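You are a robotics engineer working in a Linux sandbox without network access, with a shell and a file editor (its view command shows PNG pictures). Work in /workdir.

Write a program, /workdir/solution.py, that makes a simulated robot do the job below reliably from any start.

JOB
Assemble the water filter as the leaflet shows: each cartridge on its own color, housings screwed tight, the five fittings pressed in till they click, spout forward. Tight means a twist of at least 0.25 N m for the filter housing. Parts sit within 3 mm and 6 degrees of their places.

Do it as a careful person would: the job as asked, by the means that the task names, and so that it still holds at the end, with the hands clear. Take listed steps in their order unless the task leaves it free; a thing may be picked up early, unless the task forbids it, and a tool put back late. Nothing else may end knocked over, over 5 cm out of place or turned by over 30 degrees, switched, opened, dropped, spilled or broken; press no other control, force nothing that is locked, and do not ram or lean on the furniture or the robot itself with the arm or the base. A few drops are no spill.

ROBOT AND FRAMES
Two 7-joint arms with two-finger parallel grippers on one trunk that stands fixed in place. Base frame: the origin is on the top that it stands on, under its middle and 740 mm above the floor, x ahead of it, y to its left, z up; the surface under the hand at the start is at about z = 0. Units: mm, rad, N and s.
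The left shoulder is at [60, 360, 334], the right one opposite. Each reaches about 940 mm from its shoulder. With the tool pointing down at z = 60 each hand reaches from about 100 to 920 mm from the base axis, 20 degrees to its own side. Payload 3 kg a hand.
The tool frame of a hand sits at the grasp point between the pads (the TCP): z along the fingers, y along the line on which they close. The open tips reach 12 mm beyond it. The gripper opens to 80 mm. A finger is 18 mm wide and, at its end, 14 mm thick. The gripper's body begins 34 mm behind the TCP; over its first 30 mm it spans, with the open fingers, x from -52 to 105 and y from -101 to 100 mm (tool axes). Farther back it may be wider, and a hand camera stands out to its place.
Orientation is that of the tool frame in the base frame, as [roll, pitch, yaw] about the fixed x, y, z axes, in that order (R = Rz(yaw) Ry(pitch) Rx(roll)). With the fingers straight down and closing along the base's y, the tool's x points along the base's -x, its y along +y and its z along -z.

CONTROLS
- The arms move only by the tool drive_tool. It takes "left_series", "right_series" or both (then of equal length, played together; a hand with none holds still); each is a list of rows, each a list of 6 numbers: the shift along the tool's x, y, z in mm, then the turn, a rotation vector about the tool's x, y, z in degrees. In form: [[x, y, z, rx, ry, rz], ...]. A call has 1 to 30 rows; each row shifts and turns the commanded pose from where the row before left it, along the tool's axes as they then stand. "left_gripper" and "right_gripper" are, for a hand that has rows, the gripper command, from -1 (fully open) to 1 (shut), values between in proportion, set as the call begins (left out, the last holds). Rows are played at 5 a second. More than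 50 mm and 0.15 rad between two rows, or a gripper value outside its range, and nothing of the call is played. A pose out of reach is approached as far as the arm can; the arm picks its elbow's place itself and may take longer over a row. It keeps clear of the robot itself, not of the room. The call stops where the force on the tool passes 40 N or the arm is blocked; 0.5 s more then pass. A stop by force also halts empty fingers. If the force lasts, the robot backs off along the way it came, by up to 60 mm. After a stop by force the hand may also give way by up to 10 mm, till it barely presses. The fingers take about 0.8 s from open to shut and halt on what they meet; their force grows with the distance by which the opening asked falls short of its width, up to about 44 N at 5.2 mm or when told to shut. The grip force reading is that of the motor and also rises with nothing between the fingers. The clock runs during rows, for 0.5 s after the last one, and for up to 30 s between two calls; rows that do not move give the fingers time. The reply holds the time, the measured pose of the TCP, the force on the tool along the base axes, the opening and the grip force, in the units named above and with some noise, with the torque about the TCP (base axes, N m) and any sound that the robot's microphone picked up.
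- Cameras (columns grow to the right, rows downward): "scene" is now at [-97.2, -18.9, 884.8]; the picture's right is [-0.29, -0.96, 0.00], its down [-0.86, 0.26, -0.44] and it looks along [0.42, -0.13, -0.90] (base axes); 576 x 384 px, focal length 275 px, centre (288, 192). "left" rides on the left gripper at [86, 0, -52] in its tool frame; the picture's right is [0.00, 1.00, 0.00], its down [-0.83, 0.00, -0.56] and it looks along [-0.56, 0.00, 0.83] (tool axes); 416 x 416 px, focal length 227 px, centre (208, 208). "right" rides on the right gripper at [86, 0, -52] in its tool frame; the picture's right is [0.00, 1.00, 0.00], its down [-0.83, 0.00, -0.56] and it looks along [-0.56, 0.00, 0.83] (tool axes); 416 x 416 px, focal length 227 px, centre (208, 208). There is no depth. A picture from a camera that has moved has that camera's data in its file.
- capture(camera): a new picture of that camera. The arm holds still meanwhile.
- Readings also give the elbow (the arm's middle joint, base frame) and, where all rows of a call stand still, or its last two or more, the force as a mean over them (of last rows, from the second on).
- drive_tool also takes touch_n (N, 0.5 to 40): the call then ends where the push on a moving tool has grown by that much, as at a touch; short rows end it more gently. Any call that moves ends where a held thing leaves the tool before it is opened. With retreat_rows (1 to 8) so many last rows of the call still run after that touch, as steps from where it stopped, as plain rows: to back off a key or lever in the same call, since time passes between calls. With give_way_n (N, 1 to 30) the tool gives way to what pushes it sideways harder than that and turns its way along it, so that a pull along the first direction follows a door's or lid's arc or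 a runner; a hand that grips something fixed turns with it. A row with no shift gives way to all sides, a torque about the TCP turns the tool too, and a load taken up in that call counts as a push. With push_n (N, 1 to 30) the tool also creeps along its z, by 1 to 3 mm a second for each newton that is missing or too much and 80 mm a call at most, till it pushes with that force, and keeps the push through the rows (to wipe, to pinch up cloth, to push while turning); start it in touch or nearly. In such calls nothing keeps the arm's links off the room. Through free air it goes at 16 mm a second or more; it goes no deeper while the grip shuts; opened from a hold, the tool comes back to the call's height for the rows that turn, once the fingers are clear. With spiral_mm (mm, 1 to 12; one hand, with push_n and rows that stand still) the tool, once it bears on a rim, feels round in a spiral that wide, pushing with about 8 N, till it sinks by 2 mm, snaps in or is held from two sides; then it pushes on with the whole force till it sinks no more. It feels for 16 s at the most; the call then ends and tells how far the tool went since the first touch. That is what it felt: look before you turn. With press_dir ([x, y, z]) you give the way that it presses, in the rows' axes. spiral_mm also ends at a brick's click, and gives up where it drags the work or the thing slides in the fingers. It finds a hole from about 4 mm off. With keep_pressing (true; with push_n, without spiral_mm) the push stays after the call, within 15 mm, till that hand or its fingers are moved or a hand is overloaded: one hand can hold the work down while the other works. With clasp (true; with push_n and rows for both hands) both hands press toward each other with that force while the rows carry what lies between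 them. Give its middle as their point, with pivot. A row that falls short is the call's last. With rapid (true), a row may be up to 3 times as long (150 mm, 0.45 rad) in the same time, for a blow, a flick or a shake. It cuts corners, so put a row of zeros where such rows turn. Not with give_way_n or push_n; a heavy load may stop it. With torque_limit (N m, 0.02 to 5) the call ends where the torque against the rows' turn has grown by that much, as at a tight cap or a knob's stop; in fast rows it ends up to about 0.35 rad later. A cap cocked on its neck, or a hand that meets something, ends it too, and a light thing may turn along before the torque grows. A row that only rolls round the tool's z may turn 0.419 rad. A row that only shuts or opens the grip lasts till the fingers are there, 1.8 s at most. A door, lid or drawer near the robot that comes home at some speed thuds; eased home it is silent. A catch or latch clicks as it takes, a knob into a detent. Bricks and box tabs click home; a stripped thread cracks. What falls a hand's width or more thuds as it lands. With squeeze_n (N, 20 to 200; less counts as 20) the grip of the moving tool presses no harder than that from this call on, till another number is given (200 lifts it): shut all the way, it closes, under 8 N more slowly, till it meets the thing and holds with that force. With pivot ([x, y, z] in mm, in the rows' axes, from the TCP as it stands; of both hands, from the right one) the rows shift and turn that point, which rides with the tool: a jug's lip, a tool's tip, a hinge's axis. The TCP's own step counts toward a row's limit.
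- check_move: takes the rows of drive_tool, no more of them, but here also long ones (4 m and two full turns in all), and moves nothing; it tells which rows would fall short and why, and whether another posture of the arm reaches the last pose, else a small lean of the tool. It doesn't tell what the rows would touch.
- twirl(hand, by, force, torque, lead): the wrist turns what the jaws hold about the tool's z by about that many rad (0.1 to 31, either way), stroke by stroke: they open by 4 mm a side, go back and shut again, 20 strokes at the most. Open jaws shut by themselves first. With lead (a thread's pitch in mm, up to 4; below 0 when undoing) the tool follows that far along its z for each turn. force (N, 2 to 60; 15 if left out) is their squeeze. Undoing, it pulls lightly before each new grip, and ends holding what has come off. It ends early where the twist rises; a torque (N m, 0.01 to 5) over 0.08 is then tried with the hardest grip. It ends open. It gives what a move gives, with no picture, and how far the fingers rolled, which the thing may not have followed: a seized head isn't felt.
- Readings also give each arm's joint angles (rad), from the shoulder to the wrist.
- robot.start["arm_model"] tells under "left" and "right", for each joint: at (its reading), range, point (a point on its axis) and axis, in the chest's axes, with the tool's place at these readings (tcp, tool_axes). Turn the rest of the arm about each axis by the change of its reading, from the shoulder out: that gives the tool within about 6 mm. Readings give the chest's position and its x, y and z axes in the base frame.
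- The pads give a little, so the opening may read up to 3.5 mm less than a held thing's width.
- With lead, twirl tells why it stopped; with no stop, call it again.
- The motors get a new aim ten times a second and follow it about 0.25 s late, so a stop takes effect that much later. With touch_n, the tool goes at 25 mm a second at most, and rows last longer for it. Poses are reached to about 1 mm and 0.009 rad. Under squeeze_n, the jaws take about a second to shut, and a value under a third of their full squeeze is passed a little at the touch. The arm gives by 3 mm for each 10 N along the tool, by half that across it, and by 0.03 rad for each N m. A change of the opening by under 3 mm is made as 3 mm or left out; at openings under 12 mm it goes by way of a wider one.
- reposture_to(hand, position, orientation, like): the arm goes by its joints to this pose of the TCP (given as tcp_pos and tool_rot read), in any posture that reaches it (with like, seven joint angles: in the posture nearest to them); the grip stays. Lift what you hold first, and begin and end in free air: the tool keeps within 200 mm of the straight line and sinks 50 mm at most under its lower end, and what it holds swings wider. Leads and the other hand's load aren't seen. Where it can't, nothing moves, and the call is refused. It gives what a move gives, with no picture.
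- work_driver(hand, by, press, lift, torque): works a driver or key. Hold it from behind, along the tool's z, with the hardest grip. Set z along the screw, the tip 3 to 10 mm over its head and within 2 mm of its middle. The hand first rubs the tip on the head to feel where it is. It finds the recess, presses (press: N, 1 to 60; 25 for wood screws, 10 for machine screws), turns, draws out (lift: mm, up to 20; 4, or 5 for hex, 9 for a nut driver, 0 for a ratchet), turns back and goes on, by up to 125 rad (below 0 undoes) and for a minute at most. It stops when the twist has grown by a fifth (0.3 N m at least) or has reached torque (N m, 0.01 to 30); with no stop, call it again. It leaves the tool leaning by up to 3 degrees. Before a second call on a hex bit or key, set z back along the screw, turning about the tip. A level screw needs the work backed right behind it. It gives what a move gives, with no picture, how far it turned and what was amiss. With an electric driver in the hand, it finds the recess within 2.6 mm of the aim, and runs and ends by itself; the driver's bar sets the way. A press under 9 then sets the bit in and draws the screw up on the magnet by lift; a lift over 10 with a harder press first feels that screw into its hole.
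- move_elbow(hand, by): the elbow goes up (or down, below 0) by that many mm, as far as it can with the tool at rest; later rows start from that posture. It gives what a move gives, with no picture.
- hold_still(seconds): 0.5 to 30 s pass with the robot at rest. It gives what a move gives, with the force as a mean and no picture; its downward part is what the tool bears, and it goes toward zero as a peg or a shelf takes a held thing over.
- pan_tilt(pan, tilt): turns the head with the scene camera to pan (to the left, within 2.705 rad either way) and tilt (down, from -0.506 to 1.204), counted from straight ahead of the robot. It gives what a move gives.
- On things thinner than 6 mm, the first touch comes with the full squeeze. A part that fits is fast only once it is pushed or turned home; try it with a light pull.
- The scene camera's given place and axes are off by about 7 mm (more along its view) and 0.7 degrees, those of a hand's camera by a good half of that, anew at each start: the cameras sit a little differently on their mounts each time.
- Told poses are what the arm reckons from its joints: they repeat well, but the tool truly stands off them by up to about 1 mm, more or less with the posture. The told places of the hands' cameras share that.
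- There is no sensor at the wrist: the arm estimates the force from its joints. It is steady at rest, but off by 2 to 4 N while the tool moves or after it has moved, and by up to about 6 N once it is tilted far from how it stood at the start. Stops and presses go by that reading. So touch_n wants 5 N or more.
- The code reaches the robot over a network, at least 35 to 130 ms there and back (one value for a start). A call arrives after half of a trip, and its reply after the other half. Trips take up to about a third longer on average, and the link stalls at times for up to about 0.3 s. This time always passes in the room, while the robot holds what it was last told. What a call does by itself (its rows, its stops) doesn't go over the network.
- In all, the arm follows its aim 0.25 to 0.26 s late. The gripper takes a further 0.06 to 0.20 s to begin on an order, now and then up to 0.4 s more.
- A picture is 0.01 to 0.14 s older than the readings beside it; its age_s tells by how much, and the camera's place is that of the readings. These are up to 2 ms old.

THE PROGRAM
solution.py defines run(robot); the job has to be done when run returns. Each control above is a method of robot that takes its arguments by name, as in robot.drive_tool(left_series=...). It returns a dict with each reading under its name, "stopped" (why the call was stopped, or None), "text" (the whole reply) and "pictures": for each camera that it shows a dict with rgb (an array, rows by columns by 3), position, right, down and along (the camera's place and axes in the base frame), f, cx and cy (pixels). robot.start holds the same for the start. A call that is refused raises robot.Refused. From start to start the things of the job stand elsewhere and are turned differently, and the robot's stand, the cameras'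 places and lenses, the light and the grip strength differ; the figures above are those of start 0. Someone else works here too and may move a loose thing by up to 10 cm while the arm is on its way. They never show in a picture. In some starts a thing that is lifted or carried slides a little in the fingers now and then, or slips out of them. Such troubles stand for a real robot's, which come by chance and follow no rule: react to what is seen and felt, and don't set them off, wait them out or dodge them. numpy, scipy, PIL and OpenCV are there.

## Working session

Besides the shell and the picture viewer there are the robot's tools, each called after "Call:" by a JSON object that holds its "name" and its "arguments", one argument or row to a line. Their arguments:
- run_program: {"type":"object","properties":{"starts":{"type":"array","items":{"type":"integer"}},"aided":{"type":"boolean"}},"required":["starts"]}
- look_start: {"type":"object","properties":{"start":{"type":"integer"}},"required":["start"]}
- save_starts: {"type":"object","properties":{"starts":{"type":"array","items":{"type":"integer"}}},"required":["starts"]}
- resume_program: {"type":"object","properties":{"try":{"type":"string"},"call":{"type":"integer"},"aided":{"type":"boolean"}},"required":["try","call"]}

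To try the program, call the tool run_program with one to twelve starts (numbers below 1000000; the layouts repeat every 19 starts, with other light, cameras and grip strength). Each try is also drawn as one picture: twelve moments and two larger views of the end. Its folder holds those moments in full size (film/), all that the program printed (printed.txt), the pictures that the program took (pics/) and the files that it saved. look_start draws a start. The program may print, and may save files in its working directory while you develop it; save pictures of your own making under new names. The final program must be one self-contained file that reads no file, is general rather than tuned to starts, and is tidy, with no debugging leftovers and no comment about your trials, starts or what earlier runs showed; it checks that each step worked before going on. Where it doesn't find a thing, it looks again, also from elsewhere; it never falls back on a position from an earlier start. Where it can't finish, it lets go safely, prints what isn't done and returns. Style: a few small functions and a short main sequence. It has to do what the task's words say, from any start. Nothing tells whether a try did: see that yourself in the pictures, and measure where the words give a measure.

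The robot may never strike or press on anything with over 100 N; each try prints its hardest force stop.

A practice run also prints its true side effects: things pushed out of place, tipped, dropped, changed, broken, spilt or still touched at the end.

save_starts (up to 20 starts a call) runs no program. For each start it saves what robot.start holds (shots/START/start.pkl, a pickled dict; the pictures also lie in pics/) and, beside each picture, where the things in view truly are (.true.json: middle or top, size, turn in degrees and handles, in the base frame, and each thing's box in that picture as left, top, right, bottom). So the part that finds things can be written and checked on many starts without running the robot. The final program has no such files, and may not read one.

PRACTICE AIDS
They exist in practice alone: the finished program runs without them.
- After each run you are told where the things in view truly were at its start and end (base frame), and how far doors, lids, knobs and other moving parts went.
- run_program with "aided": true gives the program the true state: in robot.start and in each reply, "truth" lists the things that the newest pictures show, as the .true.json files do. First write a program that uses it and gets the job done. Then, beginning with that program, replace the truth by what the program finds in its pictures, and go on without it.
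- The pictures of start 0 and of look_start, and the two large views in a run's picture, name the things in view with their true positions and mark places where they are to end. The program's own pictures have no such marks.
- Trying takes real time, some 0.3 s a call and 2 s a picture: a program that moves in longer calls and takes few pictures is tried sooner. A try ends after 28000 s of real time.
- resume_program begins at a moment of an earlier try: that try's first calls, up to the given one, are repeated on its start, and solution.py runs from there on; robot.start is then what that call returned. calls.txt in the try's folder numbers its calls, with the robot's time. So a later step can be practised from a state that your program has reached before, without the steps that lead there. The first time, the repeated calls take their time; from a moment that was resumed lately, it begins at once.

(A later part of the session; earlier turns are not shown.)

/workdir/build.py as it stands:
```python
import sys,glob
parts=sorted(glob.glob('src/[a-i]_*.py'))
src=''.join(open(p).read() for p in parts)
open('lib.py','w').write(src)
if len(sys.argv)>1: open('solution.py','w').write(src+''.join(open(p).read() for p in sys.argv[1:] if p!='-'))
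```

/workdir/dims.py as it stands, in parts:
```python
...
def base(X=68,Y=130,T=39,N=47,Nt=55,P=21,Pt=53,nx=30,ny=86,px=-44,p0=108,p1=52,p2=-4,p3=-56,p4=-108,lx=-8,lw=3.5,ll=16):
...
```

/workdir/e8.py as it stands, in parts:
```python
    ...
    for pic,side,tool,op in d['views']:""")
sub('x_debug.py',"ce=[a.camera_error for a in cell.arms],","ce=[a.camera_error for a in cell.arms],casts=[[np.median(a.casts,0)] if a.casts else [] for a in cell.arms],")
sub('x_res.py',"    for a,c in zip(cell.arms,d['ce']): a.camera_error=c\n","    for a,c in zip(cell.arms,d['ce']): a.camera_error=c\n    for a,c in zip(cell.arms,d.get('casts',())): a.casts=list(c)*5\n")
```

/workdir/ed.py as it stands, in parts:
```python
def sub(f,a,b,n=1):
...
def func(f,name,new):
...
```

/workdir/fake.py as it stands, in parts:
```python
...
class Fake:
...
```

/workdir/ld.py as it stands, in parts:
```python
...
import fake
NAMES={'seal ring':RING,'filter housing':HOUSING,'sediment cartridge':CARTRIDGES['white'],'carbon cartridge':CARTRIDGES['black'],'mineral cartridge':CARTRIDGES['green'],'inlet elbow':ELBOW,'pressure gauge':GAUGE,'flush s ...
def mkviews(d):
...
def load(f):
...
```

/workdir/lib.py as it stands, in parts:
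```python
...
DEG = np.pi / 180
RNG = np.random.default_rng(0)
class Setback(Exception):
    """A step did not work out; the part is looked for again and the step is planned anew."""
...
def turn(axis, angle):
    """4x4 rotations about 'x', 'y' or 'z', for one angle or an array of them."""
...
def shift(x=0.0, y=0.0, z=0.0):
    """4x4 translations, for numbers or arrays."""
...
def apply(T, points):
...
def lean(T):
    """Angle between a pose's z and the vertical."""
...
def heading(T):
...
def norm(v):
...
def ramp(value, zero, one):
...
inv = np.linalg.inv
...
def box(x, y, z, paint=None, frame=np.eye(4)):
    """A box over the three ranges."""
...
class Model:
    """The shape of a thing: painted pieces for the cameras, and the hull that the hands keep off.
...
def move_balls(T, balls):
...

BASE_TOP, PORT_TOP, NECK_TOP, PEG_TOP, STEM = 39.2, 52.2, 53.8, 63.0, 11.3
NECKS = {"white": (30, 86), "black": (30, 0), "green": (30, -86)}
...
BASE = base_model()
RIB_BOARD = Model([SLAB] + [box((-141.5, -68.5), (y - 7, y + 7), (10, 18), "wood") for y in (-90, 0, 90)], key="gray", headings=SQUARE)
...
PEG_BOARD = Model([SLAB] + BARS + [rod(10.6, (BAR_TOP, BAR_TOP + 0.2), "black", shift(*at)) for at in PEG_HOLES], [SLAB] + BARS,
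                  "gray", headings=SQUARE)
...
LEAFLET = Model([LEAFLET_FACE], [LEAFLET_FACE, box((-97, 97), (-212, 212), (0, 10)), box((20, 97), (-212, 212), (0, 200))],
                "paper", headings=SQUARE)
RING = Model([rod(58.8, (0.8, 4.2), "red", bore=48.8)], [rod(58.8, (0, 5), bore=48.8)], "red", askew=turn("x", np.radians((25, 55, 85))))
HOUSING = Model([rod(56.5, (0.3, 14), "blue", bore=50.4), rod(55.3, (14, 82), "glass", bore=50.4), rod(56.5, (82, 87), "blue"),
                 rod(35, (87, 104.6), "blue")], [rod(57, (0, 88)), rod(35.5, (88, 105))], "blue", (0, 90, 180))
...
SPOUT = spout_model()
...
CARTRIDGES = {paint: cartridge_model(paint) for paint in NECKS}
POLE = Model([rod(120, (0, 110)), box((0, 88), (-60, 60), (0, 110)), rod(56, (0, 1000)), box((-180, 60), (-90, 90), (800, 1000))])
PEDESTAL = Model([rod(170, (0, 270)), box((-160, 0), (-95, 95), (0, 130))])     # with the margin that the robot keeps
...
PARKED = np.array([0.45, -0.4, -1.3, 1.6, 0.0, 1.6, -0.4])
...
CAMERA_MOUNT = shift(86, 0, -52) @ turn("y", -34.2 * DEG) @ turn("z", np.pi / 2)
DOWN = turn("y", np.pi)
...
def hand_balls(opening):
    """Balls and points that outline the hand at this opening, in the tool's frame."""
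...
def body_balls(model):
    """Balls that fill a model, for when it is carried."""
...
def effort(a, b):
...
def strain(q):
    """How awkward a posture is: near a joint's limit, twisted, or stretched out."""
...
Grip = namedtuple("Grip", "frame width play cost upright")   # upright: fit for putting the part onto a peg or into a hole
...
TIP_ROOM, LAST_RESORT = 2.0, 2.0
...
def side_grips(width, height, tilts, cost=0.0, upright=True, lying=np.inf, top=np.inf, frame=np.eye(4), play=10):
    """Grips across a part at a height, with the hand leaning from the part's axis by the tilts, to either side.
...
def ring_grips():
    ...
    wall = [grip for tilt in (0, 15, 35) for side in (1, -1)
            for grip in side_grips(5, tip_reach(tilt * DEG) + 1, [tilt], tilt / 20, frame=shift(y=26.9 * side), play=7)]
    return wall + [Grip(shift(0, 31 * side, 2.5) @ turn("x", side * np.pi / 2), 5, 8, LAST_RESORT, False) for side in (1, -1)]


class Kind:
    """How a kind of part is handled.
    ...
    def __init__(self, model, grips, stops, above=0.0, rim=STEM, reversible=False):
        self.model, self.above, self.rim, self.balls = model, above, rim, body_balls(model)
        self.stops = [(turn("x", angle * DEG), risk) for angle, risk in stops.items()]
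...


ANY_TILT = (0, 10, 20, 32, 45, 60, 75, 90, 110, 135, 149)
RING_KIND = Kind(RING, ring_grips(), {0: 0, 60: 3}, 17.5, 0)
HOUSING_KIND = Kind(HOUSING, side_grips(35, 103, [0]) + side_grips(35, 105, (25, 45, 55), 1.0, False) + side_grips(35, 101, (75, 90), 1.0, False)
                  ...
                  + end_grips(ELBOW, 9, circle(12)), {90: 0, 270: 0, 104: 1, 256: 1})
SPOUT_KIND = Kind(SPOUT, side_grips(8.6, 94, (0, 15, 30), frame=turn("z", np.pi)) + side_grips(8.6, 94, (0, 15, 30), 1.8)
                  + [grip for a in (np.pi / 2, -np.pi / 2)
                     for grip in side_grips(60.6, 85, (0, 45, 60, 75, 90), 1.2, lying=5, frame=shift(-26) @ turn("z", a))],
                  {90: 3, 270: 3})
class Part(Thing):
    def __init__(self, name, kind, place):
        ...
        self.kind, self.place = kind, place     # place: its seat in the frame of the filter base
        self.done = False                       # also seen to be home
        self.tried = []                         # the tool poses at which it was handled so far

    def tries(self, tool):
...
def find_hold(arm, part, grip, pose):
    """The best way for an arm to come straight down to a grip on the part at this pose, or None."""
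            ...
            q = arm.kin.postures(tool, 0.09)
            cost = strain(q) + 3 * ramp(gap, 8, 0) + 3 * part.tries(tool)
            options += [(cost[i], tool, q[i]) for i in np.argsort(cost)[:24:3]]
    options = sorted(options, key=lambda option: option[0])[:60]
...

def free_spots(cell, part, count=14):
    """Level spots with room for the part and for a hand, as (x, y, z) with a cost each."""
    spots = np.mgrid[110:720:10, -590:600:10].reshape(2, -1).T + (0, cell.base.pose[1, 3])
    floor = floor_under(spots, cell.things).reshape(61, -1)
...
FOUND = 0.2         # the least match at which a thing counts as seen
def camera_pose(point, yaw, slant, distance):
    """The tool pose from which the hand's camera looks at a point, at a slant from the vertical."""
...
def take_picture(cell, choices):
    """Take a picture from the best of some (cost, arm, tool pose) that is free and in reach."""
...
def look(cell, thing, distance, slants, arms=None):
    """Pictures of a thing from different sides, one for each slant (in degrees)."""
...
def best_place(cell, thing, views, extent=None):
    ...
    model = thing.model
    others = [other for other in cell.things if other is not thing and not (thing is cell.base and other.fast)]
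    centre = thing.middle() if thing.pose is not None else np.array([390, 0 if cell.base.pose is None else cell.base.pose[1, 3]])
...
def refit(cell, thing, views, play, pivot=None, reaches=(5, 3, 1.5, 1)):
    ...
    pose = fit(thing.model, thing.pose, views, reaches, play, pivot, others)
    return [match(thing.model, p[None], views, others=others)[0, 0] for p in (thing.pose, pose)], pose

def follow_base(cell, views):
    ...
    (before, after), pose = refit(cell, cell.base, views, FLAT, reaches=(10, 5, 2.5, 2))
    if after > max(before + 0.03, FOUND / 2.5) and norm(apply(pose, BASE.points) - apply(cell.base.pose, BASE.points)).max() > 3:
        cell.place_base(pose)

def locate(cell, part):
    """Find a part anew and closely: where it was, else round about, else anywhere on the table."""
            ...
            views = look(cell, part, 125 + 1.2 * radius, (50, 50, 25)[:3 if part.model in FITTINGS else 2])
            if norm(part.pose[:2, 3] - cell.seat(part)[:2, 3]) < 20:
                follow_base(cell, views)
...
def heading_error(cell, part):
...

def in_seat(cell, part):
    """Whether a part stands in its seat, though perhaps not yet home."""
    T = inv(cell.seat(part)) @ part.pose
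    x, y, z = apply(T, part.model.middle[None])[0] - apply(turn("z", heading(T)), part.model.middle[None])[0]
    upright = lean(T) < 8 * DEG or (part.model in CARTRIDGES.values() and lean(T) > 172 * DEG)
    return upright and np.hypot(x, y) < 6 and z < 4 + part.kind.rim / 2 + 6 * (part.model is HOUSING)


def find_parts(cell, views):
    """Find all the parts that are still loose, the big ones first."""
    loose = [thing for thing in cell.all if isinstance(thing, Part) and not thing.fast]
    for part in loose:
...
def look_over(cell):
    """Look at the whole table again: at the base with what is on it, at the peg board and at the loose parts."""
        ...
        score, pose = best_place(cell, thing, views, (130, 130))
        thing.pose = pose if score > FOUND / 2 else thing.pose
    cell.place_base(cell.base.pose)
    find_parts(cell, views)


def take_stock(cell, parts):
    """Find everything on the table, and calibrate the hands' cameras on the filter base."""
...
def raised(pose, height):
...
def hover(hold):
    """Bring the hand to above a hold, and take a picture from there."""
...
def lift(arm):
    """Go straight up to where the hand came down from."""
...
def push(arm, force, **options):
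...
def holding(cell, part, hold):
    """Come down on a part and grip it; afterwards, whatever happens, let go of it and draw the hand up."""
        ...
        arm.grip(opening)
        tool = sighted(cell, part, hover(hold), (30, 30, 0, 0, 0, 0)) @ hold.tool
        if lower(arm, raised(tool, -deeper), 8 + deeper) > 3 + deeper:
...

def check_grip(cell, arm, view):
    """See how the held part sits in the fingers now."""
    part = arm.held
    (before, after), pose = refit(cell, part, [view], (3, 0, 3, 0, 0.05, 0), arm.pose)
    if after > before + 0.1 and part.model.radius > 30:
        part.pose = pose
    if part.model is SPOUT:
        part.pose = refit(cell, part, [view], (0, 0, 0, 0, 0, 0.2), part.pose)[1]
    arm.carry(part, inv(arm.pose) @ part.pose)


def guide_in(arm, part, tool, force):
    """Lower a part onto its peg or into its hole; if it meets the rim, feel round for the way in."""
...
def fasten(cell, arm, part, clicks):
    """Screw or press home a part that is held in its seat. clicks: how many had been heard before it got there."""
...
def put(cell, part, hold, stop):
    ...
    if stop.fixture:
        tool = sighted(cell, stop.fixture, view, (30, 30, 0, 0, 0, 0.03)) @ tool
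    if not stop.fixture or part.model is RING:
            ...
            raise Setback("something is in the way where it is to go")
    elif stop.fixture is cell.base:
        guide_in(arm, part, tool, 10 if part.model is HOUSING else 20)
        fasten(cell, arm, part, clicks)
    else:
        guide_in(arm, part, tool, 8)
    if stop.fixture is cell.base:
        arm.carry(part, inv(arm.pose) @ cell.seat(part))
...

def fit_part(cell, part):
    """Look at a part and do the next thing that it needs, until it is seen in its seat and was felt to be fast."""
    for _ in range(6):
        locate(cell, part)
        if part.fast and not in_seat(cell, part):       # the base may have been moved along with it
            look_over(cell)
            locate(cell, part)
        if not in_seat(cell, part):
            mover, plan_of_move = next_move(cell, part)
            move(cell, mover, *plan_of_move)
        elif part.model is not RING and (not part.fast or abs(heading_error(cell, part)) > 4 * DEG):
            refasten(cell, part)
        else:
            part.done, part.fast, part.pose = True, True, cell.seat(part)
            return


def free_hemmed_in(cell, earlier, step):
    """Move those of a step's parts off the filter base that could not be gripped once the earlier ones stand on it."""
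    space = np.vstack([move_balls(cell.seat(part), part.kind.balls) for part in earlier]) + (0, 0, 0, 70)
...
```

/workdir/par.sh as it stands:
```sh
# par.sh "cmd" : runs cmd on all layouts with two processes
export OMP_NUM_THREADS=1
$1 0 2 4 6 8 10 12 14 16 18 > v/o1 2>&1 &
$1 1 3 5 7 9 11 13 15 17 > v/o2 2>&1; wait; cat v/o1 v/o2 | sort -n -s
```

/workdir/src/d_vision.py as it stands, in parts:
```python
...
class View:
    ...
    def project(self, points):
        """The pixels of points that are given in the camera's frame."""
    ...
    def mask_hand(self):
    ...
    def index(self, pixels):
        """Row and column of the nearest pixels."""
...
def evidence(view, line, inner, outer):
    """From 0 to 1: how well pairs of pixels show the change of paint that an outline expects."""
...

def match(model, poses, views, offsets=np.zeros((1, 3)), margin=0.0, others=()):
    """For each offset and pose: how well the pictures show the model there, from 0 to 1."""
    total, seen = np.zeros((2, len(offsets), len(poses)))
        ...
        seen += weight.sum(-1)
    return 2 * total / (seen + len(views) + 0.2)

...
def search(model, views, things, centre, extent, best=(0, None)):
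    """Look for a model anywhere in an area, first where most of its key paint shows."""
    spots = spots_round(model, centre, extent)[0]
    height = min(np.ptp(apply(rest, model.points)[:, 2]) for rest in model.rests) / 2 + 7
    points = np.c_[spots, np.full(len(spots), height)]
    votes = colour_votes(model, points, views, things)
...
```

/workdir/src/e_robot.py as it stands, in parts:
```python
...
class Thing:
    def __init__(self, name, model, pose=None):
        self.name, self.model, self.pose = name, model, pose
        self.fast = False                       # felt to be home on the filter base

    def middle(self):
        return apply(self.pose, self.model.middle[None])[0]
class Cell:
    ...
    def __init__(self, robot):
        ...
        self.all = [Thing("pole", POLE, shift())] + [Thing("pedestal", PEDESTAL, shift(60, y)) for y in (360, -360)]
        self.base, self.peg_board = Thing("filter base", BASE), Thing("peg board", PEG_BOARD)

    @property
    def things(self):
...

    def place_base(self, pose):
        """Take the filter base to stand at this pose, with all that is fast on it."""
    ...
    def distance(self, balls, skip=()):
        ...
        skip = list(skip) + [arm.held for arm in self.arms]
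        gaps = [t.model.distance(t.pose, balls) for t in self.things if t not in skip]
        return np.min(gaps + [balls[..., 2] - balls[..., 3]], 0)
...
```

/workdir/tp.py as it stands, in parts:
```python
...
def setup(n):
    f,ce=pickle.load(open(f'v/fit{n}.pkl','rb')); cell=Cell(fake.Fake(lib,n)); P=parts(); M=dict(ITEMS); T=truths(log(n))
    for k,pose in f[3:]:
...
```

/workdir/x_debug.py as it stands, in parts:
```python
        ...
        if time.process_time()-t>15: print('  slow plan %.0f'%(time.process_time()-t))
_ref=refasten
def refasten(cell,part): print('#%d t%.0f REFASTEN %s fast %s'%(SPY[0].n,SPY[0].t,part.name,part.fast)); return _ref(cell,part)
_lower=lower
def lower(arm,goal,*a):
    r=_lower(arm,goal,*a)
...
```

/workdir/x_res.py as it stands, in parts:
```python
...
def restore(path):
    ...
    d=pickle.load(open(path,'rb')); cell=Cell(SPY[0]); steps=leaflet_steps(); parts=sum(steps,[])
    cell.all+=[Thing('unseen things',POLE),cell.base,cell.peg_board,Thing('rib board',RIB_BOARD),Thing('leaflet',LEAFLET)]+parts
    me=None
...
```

```bash
cd /workdir; export OMP_NUM_THREADS=1; cat > tsg.py <<'E'
from ld import *
import glob
def parts_of(model,pose,view,others):
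    line=outline(model,pose[None],view,others); camera=view.camera
    points=np.float32(apply(inv(camera)@pose[None],line.points)); pixels,gap=view.project(points),line.normals*1.5
    inner,outer=view.index(pixels-gap),view.index(pixels+gap); w=line.weight*(view.clear[inner]&view.clear[outer])
    return (w*evidence(view,line,inner,outer)).sum(),w.sum(),(w>0).sum()
rng=np.random.default_rng(1); R=[]
for f in sorted(glob.glob('runs/017_start*/r*.pkl')):
    d=pickle.load(open(f,'rb'))
    if d['name'] not in('filter base','peg board'): continue
    d,V,others=load(f); v=V[0]; m=NAMES[d['name']]
    others=neighbours(m,d['pose'],others)
    t,s,n=parts_of(m,d['result'],v,others); row=[2*t/(s+1.2),t/(s+.02),s,norm(d['result'][:3,3]-d['pose'][:3,3])]
    bad=[]
    for k in range(3):
        a=rng.uniform(0,7); r=rng.uniform(15,100); M=shift(r*np.cos(a),r*np.sin(a))
        P0=M@d['pose']; o=[Thing(x.name,x.model,M@x.pose if x.model.radius<100 and m.distance(d['pose'],np.r_[x.middle(),0][None],100)[0]<70 and x.middle()[2]>38 else x.pose) for x in others]
        P=fit(m,P0,[v],(5,3,1.5,1),(30,30,0,0,0,.03),None,o); t2,s2,_=parts_of(m,P,v,o); bad.append((2*t2/(s2+1.2),t2/(s2+.02),norm(P[:3,3]-P0[:3,3])))
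    R.append((f,d['name'],row,bad))
pickle.dump(R,open('v/sg.pkl','wb'))
for name in('filter base','peg board'):
    good=np.array([r[2] for r in R if r[1]==name]); bad=np.array([b for r in R if r[1]==name for b in r[3]]); bad=bad[bad[:,2]<8]
    print(name,len(good),len(bad))
    for i,k in((0,'old'),(1,'norm')): print(k,'good',np.percentile(good[:,i],[0,2,5,10,50,90]).round(3)*100,'bad',np.percentile(bad[:,i],[10,50,75,90,95,100]).round(3)*100)
for r in sorted(R,key=lambda r:r[2][1])[:10]: print(r[0],r[1],np.array(r[2]))
E
python3 tsg.py
```

```text
filter base 78 211
old good [ 5.9  8.8 16.5 22.  32.5 45.7] bad [ 0.9  2.5  3.8  5.7  6.7 10.3]
norm good [24.6 31.6 37.9 42.3 55.6 67.9] bad [ 1.9  4.5  6.6  9.5 11.1 18.2]
peg board 13 32
old good [10.4 11.4 12.9 14.9 20.1 22.7] bad [ 1.   3.3  4.9  8.6 10.1 13.2]
norm good [22.2 23.  24.  25.3 31.6 36.2] bad [ 1.9  5.   9.8 13.7 17.2 20.9]
runs/017_start30/r0983.pkl peg board [0.1  0.22 0.34 1.6 ]
runs/017_start30/r0919.pkl filter base [0.1  0.25 0.29 2.34]
runs/017_start34/r1047.pkl peg board [0.21 0.25 0.83 3.89]
runs/017_start30/r1099.pkl peg board [0.16 0.26 0.53 3.1 ]
runs/017_start30/r0558.pkl peg board [0.2  0.27 0.66 0.94]
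runs/017_start30/r0520.pkl peg board [0.15 0.29 0.38 3.41]
runs/017_start20/r0512.pkl peg board [0.21 0.29 0.64 1.8 ]
runs/017_start30/r1038.pkl filter base [0.06 0.3  0.11 1.17]
runs/017_start20/r0685.pkl peg board [0.27 0.32 0.83 1.97]
runs/017_start34/r0684.pkl peg board [0.17 0.33 0.4  3.31]
```

```bash
cd /workdir; export OMP_NUM_THREADS=1; cat > tsg2.py <<'E'
from ld import *
import glob
exec(open('tsg.py').read().split('rng=')[0].split('import glob')[1])
rng=np.random.default_rng(1); R=[]
for f in sorted(glob.glob('runs/017_start*/r*.pkl')):
    d=pickle.load(open(f,'rb'))
    if d['name'] in('filter base','peg board'): continue
    d,V,allo=load(f); v=V[0]; m=NAMES[d['name']]
    others=neighbours(m,d['pose'],allo)
    t,s,n=parts_of(m,d['result'],v,others); row=[2*t/(s+1.2),t/(s+.02),s,norm(d['result'][:3,3]-d['pose'][:3,3])]
    bad=[]
    for k in range(3):
        a=rng.uniform(0,7); r=rng.uniform(15,100); M=shift(r*np.cos(a),r*np.sin(a))
        P0=M@d['pose']; o=neighbours(m,P0,allo)
        P=fit(m,P0,[v],(5,3,1.5,1),(30,30,0,0,0,0),None,o); t2,s2,_=parts_of(m,P,v,o); bad.append((2*t2/(s2+1.2),t2/(s2+.02),norm(P[:3,3]-P0[:3,3])))
    R.append((f,d['name'],row,bad))
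for name in sorted({r[1] for r in R}):
    good=np.array([r[2] for r in R if r[1]==name]); bad=np.array([b for r in R if r[1]==name for b in r[3]]); bad=bad[bad[:,2]<8]
    print(name,len(good),len(bad))
    for i,k in((0,'old'),(1,'norm')): print('   ',k,'good',np.sort(good[:,i])[:4].round(2)*100,np.median(good[:,i]).round(2),'bad',np.percentile(bad[:,i],[50,75,90,95,100]).round(2)*100)
for r in sorted(R,key=lambda r:r[2][1])[:10]: print(r[0],r[1],np.array(r[2]))
E
python3 tsg2.py
```

```text
carbon cartridge 5 13
    old good [61. 71. 71. 81.] 0.71 bad [ 4.  6.  7. 10. 15.]
    norm good [66. 76. 77. 87.] 0.77 bad [ 5.  8.  8. 11. 16.]
filter housing 31 81
    old good [19. 25. 27. 32.] 0.47 bad [ 3.  6.  9. 10. 16.]
    norm good [22. 27. 29. 35.] 0.51 bad [ 4.  7. 10. 12. 18.]
filter spout 15 41
    old good [26. 33. 34. 37.] 0.46 bad [ 5.  9. 14. 15. 19.]
    norm good [30. 37. 39. 41.] 0.5 bad [ 6. 10. 16. 18. 21.]
flush stopper 15 40
    old good [13. 15. 50. 57.] 0.73 bad [ 0.  0.  2.  3. 19.]
    norm good [17. 20. 54. 61.] 0.8 bad [ 0.  0.  2.  3. 20.]
inlet elbow 20 56
    old good [30. 30. 34. 35.] 0.49 bad [ 0.  2.  8. 10. 14.]
    norm good [32. 34. 38. 40.] 0.56 bad [ 0.  3. 10. 11. 15.]
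mineral cartridge 6 15
    old good [60. 68. 70. 70.] 0.7 bad [0. 2. 4. 6. 7.]
    norm good [64. 73. 75. 76.] 0.75 bad [0. 2. 5. 6. 7.]
pressure gauge 9 27
    old good [50. 55. 55. 57.] 0.6 bad [0. 2. 5. 5. 6.]
    norm good [54. 59. 59. 61.] 0.65 bad [0. 3. 5. 6. 7.]
seal ring 32 84
    old good [17. 51. 59. 63.] 0.8 bad [ 1.  6.  8. 10. 13.]
    norm good [19. 58. 68. 79.] 0.88 bad [ 1.  6. 10. 12. 15.]
sediment cartridge 5 11
    old good [37. 55. 59. 61.] 0.59 bad [ 4.  9. 10. 13. 17.]
    norm good [39. 60. 64. 66.] 0.64 bad [ 5. 10. 12. 15. 18.]
tap knob 5 14
    old good [48. 51. 53. 55.] 0.53 bad [ 4.  8. 11. 12. 14.]
    norm good [52. 55. 57. 59.] 0.57 bad [ 6. 12. 25. 30. 32.]
runs/017_start30/r0678.pkl flush stopper [0.13 0.17 0.67 5.35]
runs/017_start26/r0296.pkl seal ring [0.17 0.19 1.   3.59]
runs/017_start30/r0782.pkl flush stopper [0.15 0.2  0.67 5.43]
runs/017_start23/r0622.pkl filter housing [0.19 0.22 0.9  2.62]
runs/017_start20/r0309.pkl filter housing [0.25 0.27 1.   0.99]
runs/017_start34/r0343.pkl filter housing [0.27 0.29 1.   1.86]
runs/017_start30/r0963.pkl filter spout [0.26 0.3  0.9  3.32]
runs/017_start27/r0491.pkl inlet elbow [0.3  0.32 1.   0.94]
runs/017_start23/r0710.pkl inlet elbow [0.3  0.34 0.93 1.4 ]
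runs/017_start20/r0397.pkl filter housing [0.32 0.35 1.   1.17]
```

```bash
cd /workdir; export OMP_NUM_THREADS=1; cat > e9.py <<'E'
from ed import *
# --- match normalised by what is in sight
sub('d','''margin=0.0, others=()):
    """For each offset and pose: how well the pictures show the model there, from 0 to 1."""''','''margin=0.0, others=(), partly=False):
    """For each offset and pose: how well the pictures show the model there, from 0 to 1.

    What is hidden or out of the picture counts against it, unless partly is set.
    """''')
sub('d','    return 2 * total / (seen + len(views) + 0.2)','    return total / (seen + 0.02) if partly else 2 * total / (seen + len(views) + 0.2)')
sub('g','match(thing.model, p[None], views, others=others)[0, 0] for p in','match(thing.model, p[None], views, others=others, partly=True)[0, 0] for p in')
sub('g','max(before + 0.03, FOUND / 2.5)','max(before + 0.05, FOUND)')
# --- search area
sub('d','''    spots = spots_round(model, centre, extent)[0]
''','''    spots = spots_round(model, centre, extent)[0]
    spots = spots[spots[:, 0] < FAR_END]
''')
sub('b','BASE_TOP, PORT_TOP,','FAR_END = 720       # of the part of the table that the arms can work on\nBASE_TOP, PORT_TOP,')
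sub('f','np.mgrid[110:720:10,','np.mgrid[110:FAR_END:10,')
# --- parts at their seats go with the base
func('e','    place_base','''
    def at_seat(self, thing):
        return isinstance(thing, Part) and thing.pose is not None and norm(thing.pose[:2, 3] - self.seat(thing)[:2, 3]) < 20

    def place(self, thing, pose):
        """Take a thing to stand at this pose; the filter base takes along the parts that are at their seats."""
        for part in list(filter(self.at_seat, self.all)) if thing is self.base else []:
            part.pose = pose @ inv(thing.pose) @ part.pose
        thing.pose = pose
''')
sub('e','''        self.fast = False                       # felt to be home on the filter base
''','')
sub('f','''        self.done = False                       # also seen to be home
''','''        self.fast = False                       # felt to be home
        self.done = False                       # also seen to be home
''')
sub('g','cell.place_base(pose)','cell.place(cell.base, pose)')
sub('g','not (thing is cell.base and other.fast)','not (thing is cell.base and cell.at_seat(other))')
sub('g','if norm(part.pose[:2, 3] - cell.seat(part)[:2, 3]) < 20:','if cell.at_seat(part):')
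sub('g','''Find all the parts that are still loose, the big ones first."""
    loose = [thing for thing in cell.all if isinstance(thing, Part) and not thing.fast]''','''Find all the parts that are not at their seats, the big ones first."""
    loose = [thing for thing in cell.all if isinstance(thing, Part) and not cell.at_seat(thing)]''')
sub('g','''        thing.pose = pose if score > FOUND / 2 else thing.pose
    cell.place_base(cell.base.pose)
''','''        if score > FOUND / 2:
            cell.place(thing, pose)
''')
func('g','survey','''
def survey(cell, scatter=40):
    """Pictures of the whole table from high up, from other places each time."""
    views = []
    for arm in sorted(cell.arms, key=lambda arm: -effort(arm.q, PARKED)):
        for y in np.sign(arm.kin.shoulder[1, 3]) * np.array([80, 300, 520]):
            point = (415, y, 0) + RNG.uniform(-scatter, scatter, 3) * (1, 1, 0)
            choices = [(abs(yaw) + up / 50, arm, camera_pose(point, yaw, 13 * DEG, 480 + up)) for yaw in (0, -0.5, 0.5) for up in (0, 50)]
            views.append(take_picture(cell, choices))
    return views
''')
func('g','take_stock','''
def find_furniture(cell, thing, views):
    """Find the base, a board or the leaflet, with new pictures if need be."""
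    for _ in range(3):
        score, pose = best_place(cell, thing, views, (330, 640))
        if score > FOUND:
            thing.pose = pose
            return
        views[:] = survey(cell)
    raise Setback(f"the {thing.name} was not found")


def take_stock(cell, parts):
    """Find everything on the table, and calibrate the hands' cameras on the filter base."""
    cell.all += [cell.base, cell.peg_board, Thing("rib board", RIB_BOARD), Thing("leaflet", LEAFLET)]
    views = survey(cell, 0)
    find_furniture(cell, cell.base, views)
    close = [view for arm in cell.arms for view in look(cell, cell.base, 260, (40, 40, 40), [arm])]
    cell.base.pose = fit(BASE, cell.base.pose, views + close, (10, 6, 3, 2, 1, 1), FLAT, arms=cell.arms)
    for view in views:
        view.mask_hand()
    for thing in cell.all[-3:]:
        find_furniture(cell, thing, views)
    cell.all += parts
    find_parts(cell, views)
    cell.unseen = []
''')
sub('e','''Thing("peg board", PEG_BOARD)
''','''Thing("peg board", PEG_BOARD)
        self.unseen = [Thing("unseen things", UNSEEN, shift())]     # kept clear of until all things are found
''')
sub('e','for t in self.things if t not in skip]','for t in self.things + self.unseen if t not in skip]')
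sub('b','POLE = Model(','UNSEEN = Model([box((150, 760), (-700, 700), (0, 140)), box((480, 760), (-450, 450), (0, 262))])\nPOLE = Model(')
func('g','in_seat','''
def in_seat(cell, part):
    """Whether a part is in its seat, though perhaps not yet home. A ring may hang askew on its neck."""
    T = inv(cell.seat(part)) @ part.pose
    x, y, z = apply(T, part.model.middle[None])[0] - apply(turn("z", heading(T)), part.model.middle[None])[0]
    askew = min(lean(T), np.pi - lean(T)) if part.kind.reversible else lean(T)
    if part.model is RING and not part.fast:
        return askew < 20 * DEG and np.hypot(x, y) < 6 and z < 11
    return askew < 8 * DEG and np.hypot(x, y) < 6 and z < 4 + part.kind.rim / 2 + 6 * (part.model is HOUSING)
''')
sub('f','self.model, self.above, self.rim, self.balls = model, above, rim, body_balls(model)','self.model, self.above, self.rim, self.reversible, self.balls = model, above, rim, reversible, body_balls(model)')
# --- grips
sub('f','[tilt], tilt / 20, frame','[tilt], min(tilt / 8, 1.9), frame')
sub('f','''            cost = strain(q) + 3 * ramp(gap, 8, 0) + 3 * part.tries(tool)
''','''            low_camera = ramp((tool @ CAMERA_MOUNT)[2, 3] - tool[2, 3], 40, -20)
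            cost = strain(q) + 3 * ramp(gap, 8, 0) + 3 * part.tries(tool) + 1.5 * low_camera
''')
# --- handling
func('h','sighted','''
def sighted(cell, thing, view, tool):
    """A tool pose that was planned at a thing, moved to where this hand's camera sees the thing.

    The more level the camera looks, the less is made of what it tells along its line of sight.
    """
    (_, score), pose = refit(cell, thing, [view], (30, 30, 0, 0, 0, 0.03 * (thing.model.radius > 100)))
    if score < 0.9 * FOUND or norm(pose[:3, 3] - thing.pose[:3, 3]) > 8:
        raise Setback(f"the {thing.name} is not where it was")
    moved = pose @ inv(thing.pose) @ tool
    x, y, z = (tool - view.camera)[:3, 3]
    doubt = 0.36 * np.outer((x, y, 0), (x, y, 0)) / (0.36 * (x * x + y * y) + z * z)
    return shift(*doubt @ (tool - moved)[:3, 3]) @ moved
''')
sub('h','sighted(cell, part, hover(hold), (30, 30, 0, 0, 0, 0)) @ hold.tool','sighted(cell, part, hover(hold), hold.tool)')
sub('h','sighted(cell, stop.fixture, view, (30, 30, 0, 0, 0, 0.03)) @ tool','sighted(cell, stop.fixture, view, tool)')
sub('h','''def check_grip(cell, arm, view):
    """See how the held part sits in the fingers now."""
    part = arm.held
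    (before, after), pose = refit(cell, part, [view], (3, 0, 3, 0, 0.05, 0), arm.pose)
    if after > before + 0.1 and part.model.radius > 30:
        part.pose = pose
    if part.model is SPOUT:
        part.pose = refit(cell, part, [view], (0, 0, 0, 0, 0, 0.2), part.pose)[1]
    arm.carry(part, inv(arm.pose) @ part.pose)
''','''def check_grip(cell, arm, view):
    """See whether a big part has slid in the fingers."""
    part = arm.held
    (before, after), pose = refit(cell, part, [view], (3, 0, 3, 0, 0.05, 0), arm.pose)
    if after > before + 0.1 and part.model.radius > 30:
        arm.carry(part, inv(arm.pose) @ pose)
''')
sub('h','''    elif stop.fixture is cell.base:
        guide_in(arm, part, tool, 10 if part.model is HOUSING else 20)
        fasten(cell, arm, part, clicks)
    else:
        guide_in(arm, part, tool, 8)
''','''    elif stop.fixture is cell.base and (part.model.round or hold.grip.cost < LAST_RESORT):
        guide_in(arm, part, tool, 10 if part.model is HOUSING else 20)
        fasten(cell, arm, part, clicks)
    else:                                       # into the peg board, or loosely until its heading has been seen
        guide_in(arm, part, tool, 8)
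        part.fast = stop.fixture is cell.base and cell.clicks > clicks
''')
func('h','refasten','''
def best_hold(cell, part, grips, pose):
    holds = [find_hold(arm, part, grip, pose) for arm in cell.arms for grip in grips]
    if not any(holds):
        raise Setback("no way of reaching it in its seat was found")
    return min(filter(None, holds), key=lambda hold: hold.cost + hold.grip.cost)


def refasten(cell, part):
    """Grip a part that stands loose in its seat, turn it to its heading, and screw or press it home."""
    hold = best_hold(cell, part, [grip for grip in part.kind.grips if grip.upright], part.pose)
    seat, arm, clicks = cell.seat(part), hold.arm, cell.clicks
    twist = seat @ turn("z", -heading_error(cell, part)) @ inv(seat)
    with holding(cell, part, hold):
        if not part.model.round:
            arm.slide(twist @ arm.pose, torque_limit=0.5)
        fasten(cell, arm, part, clicks)


def press_ring(cell, part):
    """Push a ring down over its neck with the tips of the open fingers."""
    hold = best_hold(cell, part, [RING_PRESS], cell.seat(part))
    arm = hold.arm
    part.tried.append(hold.tool)
    arm.grip(RING_PRESS.width + RING_PRESS.play)
    tool = sighted(cell, cell.base, hover(hold), hold.tool)
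    try:
        lower(arm, raised(tool, -2), 20)
        push(arm, 20)
        part.fast = arm.pose[2, 3] < tool[2, 3] + 2.5
    finally:
        lift(arm)
''')
sub('f','RING_KIND = Kind(','RING_PRESS = Grip(shift(z=18) @ DOWN, 50, 2, 0, True)\nRING_KIND = Kind(')
sub('f','''+ side_grips(8.6, 94, (0, 15, 30), 1.8)
''','''+ side_grips(8.6, 94, (0, 15, 30), 1.3)
                  + side_grips(8.6, 80, (45, 60, 75), 0.6)
''')
sub('f','(0, 45, 60, 75, 90), 1.2, lying=5','(0, 45, 60, 75, 90), LAST_RESORT, lying=5')
func('i','fit_part','''
def fit_part(cell, part):
    """Look at a part and do the next thing that it needs, until it was felt to be fast and is seen in its seat."""
    for _ in range(7):
        locate(cell, part)
        if part.fast and not in_seat(cell, part):       # the base may have been moved along with it
            look_over(cell)
            locate(cell, part)
        if not in_seat(cell, part):
            mover, plan_of_move = next_move(cell, part)
            move(cell, mover, *plan_of_move)
        elif not part.fast:
            (press_ring if part.model is RING else refasten)(cell, part)
        elif abs(heading_error(cell, part)) > 6 * DEG:
            raise Setback("it has snapped in askew")
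        else:
            part.done, part.pose = True, cell.seat(part)
            return
''')
sub('x_res.py',"cell.all+=[Thing('unseen things',POLE),cell.base","cell.unseen=[]; d['things']=[t for t in d['things'] if t[0]!='unseen things']; cell.all+=[cell.base")
sub('x_debug.py',"_lower=lower\n","_press=press_ring\ndef press_ring(cell,part): print('#%d t%.0f PRESS'%(SPY[0].n,SPY[0].t)); _press(cell,part); print('  fast',part.fast)\n_lower=lower\n")
sub('./tp.py',"cell=Cell(fake.Fake(lib,n));","cell=Cell(fake.Fake(lib,n)); cell.unseen=[];")
E
python3 e9.py; python3 build.py; cat > t.py <<'E'
from ds import *
for z in (70,75,80,85,90,94):
  for fr,name in((np.eye(4),'id'),(turn('z',np.pi),'pi')):
    print(z,name,[ '%.0f:%.1f(cam %.0f)'%(np.arccos(-g.frame[2,2])/DEG*np.sign(g.frame[0,2]),SPOUT.distance(np.eye(4),move_balls(shift(z=np.array([0,6,20,45])[:,None])@g.frame[None],hand_balls(18.6))).min(),(g.frame@CAMERA_MOUNT)[2,3]-z) for g in side_grips(8.6,z,(30,45,60,75),frame=fr)])
E
python3 t.py; grep -n "MOVE filter spout" runs/017*/out.txt
```

```text
70 id ['75:-18.8(cam -70)', '60:-20.0(cam -48)', '45:-19.8(cam -24)', '30:-19.0(cam 2)', '-30:1.0(cam 88)', '-45:5.0(cam 98)', '-60:5.0(cam 100)', '-75:5.0(cam 97)']
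70 pi ['-75:5.0(cam -70)', '-60:5.0(cam -48)', '-45:5.0(cam -24)', '-30:-0.3(cam 2)', '30:-19.0(cam 88)', '45:-19.8(cam 98)', '60:-20.0(cam 100)', '75:-18.8(cam 97)']
75 id ['75:-17.3(cam -70)', '60:-15.8(cam -48)', '45:-17.0(cam -24)', '30:-14.8(cam 2)', '-30:3.7(cam 88)', '-45:5.0(cam 98)', '-60:5.0(cam 100)', '-75:5.0(cam 97)']
75 pi ['-75:5.0(cam -70)', '-60:5.0(cam -48)', '-45:5.0(cam -24)', '-30:3.7(cam 2)', '30:-14.8(cam 88)', '45:-17.0(cam 98)', '60:-15.8(cam 100)', '75:-17.3(cam 97)']
80 id ['75:-14.5(cam -70)', '60:-14.6(cam -48)', '45:-14.2(cam -24)', '30:-13.5(cam 2)', '-30:5.1(cam 88)', '-45:5.0(cam 98)', '-60:5.0(cam 100)', '-75:5.0(cam 97)']
80 pi ['-75:5.0(cam -70)', '-60:5.0(cam -48)', '-45:5.0(cam -24)', '-30:5.1(cam 2)', '30:-13.5(cam 88)', '45:-14.2(cam 98)', '60:-14.6(cam 100)', '75:-14.5(cam 97)']
85 id ['75:-12.9(cam -70)', '60:-13.6(cam -48)', '45:-11.9(cam -24)', '30:-12.5(cam 2)', '-30:5.0(cam 88)', '-45:5.0(cam 98)', '-60:5.0(cam 100)', '-75:5.0(cam 97)']
85 pi ['-75:5.0(cam -70)', '-60:5.0(cam -48)', '-45:5.0(cam -24)', '-30:5.0(cam 2)', '30:-12.5(cam 88)', '45:-11.9(cam 98)', '60:-13.6(cam 100)', '75:-13.5(cam 97)']
90 id ['75:-13.1(cam -70)', '60:-11.2(cam -48)', '45:-11.6(cam -24)', '30:-11.2(cam 2)', '-30:5.0(cam 88)', '-45:5.1(cam 98)', '-60:5.0(cam 100)', '-75:5.0(cam 97)']
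90 pi ['-75:5.0(cam -70)', '-60:5.0(cam -48)', '-45:5.1(cam -24)', '-30:5.0(cam 2)', '30:-11.2(cam 88)', '45:-11.6(cam 98)', '60:-11.2(cam 100)', '75:-13.5(cam 97)']
94 id ['75:-13.0(cam -70)', '60:-12.6(cam -48)', '45:-12.7(cam -24)', '30:-7.3(cam 2)', '-30:5.1(cam 88)', '-45:5.0(cam 98)', '-60:5.0(cam 100)', '-75:5.0(cam 97)']
94 pi ['-75:5.0(cam -70)', '-60:5.0(cam -48)', '-45:5.0(cam -24)', '-30:5.1(cam 2)', '30:-7.3(cam 88)', '45:-12.7(cam 98)', '60:-12.6(cam 100)', '75:-13.0(cam 97)']
runs/017_start20/out.txt:160:#500 t1072 MOVE filter spout: left tilt 0 w9/10 cost 0.0,0.0,0.0 rise 56,56 -> peg board [239. -79.  14.] lean 0
runs/017_start20/out.txt:200:#673 t1383 MOVE filter spout: left tilt 0 w9/10 cost 0.0,0.0,0.0 rise 56,56 -> peg board [ 239. -238.   14.] lean 0
runs/017_start20/out.txt:247:#897 t1772 MOVE filter spout: left tilt -15 w9/10 cost 0.1,0.0,0.5 rise 56,56 -> filter base [255.  42.  41.] lean 0
runs/017_start23/out.txt:372:#1288 t2612 MOVE filter spout: left tilt 0 w9/10 cost 0.0,0.0,0.0 rise 56,56 -> filter base [260. -60.  41.] lean 0
runs/017_start27/out.txt:237:#883 t1775 MOVE filter spout: left tilt -15 w9/10 cost 0.1,0.0,0.5 rise 56,56 -> filter base [259.  41.  41.] lean 0
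runs/017_start30/out.txt:258:#956 t1997 MOVE filter spout: left tilt -45 w61/10 cost 1.6,0.1,2.6 rise 56,56 -> filter base [ 254. -157.   41.] lean 0
runs/017_start30/out.txt:278:#1019 t2114 MOVE filter spout: right tilt -75 w61/10 cost 1.9,0.1,6.6 rise 44,56 -> filter base [ 254. -157.   41.] lean 0
runs/017_start30/out.txt:293:#1084 t2246 MOVE filter spout: right tilt -60 w61/10 cost 1.7,0.0,0.0 rise 44,56 -> peg board [ 325. -262.   14.] lean 0
runs/017_start34/out.txt:243:#815 t1679 MOVE filter spout: right tilt -60 w61/10 cost 1.7,0.0,0.0 rise 56,44 -> None [ 554. -623.   10.] lean 90
runs/017_start34/out.txt:264:#912 t1851 MOVE filter spout: right tilt 60 w61/10 cost 1.7,0.1,0.0 rise 56,44 -> None [ 519. -576.   10.] lean 90
runs/017_start34/out.txt:287:#1030 t2045 MOVE filter spout: right tilt -45 w61/10 cost 1.6,0.1,0.2 rise 44,56 -> peg board [ 314. -331.   14.] lean 0
runs/017_start34/out.txt:296:#1065 t2119 MOVE filter spout: left tilt 0 w9/10 cost 0.0,0.0,0.0 rise 56,56 -> filter base [ 259. -210.   41.] lean 0
```

```bash
cd /workdir; sed -n 1,40p fake.py; timeout 570 bash par.sh "python3 tp.py"
```

```text
"kinematic stand-in for the robot (offline planner tests)"
import numpy as np,pickle,json,re,glob
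from scipy.spatial.transform import Rotation
def truth(n):
    out=[]
    for f in glob.glob(f'shots/{n}/**/*.true.json',recursive=True):
        j=json.load(open(f)); j=j if isinstance(j,list) else j.get('things',j)
        for t in j:
            if not any(o['name']==t['name'] and o.get('centre')==t.get('centre') for o in out): out.append(t)
    return out
class Fake:
    class Refused(Exception): pass
    def __init__(s,S,n):
        s.S=S; s.start=pickle.load(open(f'shots/{n}/start.pkl','rb')); s.start['truth']=s.truth=truth(n)
        s.k={h:S.Kinematics(h) for h in('left','right')}; s.q={h:np.array(s.start[h+'_joint angles']) for h in s.k}; s.op={h:80 for h in s.k}; s.t=0
    def rep(s):
        r=dict(time=s.t,stopped=None,text='',truth=s.truth)
        for h in s.k:
            T=s.k[h].tool(s.q[h]); r[h+'_tcp_pos']=T[:3,3]; r[h+'_tool_rot']=Rotation.from_matrix(T[:3,:3]).as_euler('xyz'); r[h+'_joint angles']=s.q[h]; r[h+'_opening']=s.op[h]
        return r
    def reposture_to(s,hand,position,orientation,like):
        s.t+=1+np.abs(s.q[hand]-like).max()*2; s.q[hand]=np.array(like); return s.rep()
    def pan_tilt(s,**k): return s.rep()
    def capture(s,camera): return dict(pictures={camera:None},truth=s.truth)
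```

```bash
cd /workdir; ps aux | grep tp.py | grep -v grep; cat v/o1 v/o2 | sort -n -s
```

```text
0 171s  rin:r0(0,4)[5s] rin:r15!(0,3) rin:l0(2,3)[5s] car:r15 car:l0 car:l30 hou:r70>0>r0 hou:r110>90>[route 11s]r55>0>l0 hou:r45>0>l0 elb:{spo}r60!>90>[9s]r90!>90>[6s]r45>H>[7s]r60! gau:r10(0,3)[route 9s] sto:r109!>109>[route 11s]r45(0,5)[route 5s] kno:r60>H>[route 6s]l10 spo:r60!>H>l0
1 148s  rin:l35!(0,3) rin:l0(1,4)[route 5s] rin:r15![6s] car:l30 car:r0 car:l30 hou:r75>0>[route 4s]r0 hou:r55>0>r0 hou:r45>0>r0 elb:{spo}l0>H>[15s]l75>90>[10s][route 12s]l60>H>[5s][route 7s]r10(1,3) gau:r32[5s] sto:l60!>82>l45(0,4)[route 6s] kno:r32 spo:l0
2 119s  rin:l15! rin:l0(2,4)[route 7s] rin:r35!(0,3) car:r30 car:r0 car:l30 hou:r75>0>r0 hou:r45>0>r0 hou:r70>0>r0 elb:r90!>90>r60>H>r10(1,3) gau:r45[6s][route 7s][route 8s] sto:l90!>82>[5s]l60(1,4) kno:r45[route 5s] spo:l15
3 100s  rin:r35!(0,3)[5s] rin:l0(2,4)[route 5s] rin:l0(1,3) car:l30 car:r0 car:l30 hou:r90>90>r45>0>r0 hou:r70>0>r0 hou:r70>0>r0 elb:l114!>87>l60>H>r10(1,3)[route 4s] gau:r32[6s] sto:l45(4,4) kno:r60[5s] spo:l15
4 166s  rin:r0(0,3)[6s] rin:r0(0,3)[5s] rin:l0(2,3)[5s] car:r15 car:r0 car:l45>0>l15 hou:r45>0>r0 hou:l75>0>[route 9s]l0 hou:r45>0>r0 elb:l90!(3,1)>90>[5s]l60>H>r32 gau:l149!>180>[35s]l135>103>r60(0,3) sto:r45(3,3)[route 10s] kno:l32[5s] spo:l0
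5 148s  rin:r15! rin:l15!(2,3) rin:l0(1,3) car:l30 car:r0 car:l30 hou:l110>90>l45>0>r0 hou:r75>0>r0 hou:r70>0>r0 elb:l106!>106>l60>H>[7s]r10(2,3) gau:r60[6s][route 5s] sto:r90(3,0)>82>[route 5s][route 12s]l60(2,4)[route 16s] kno:r32[5s] spo:l15
```

```bash
cd /workdir; python3 build.py x_debug.py; python3 -c "import ast;ast.parse(open('solution.py').read())"
```

```text
(no output)
```

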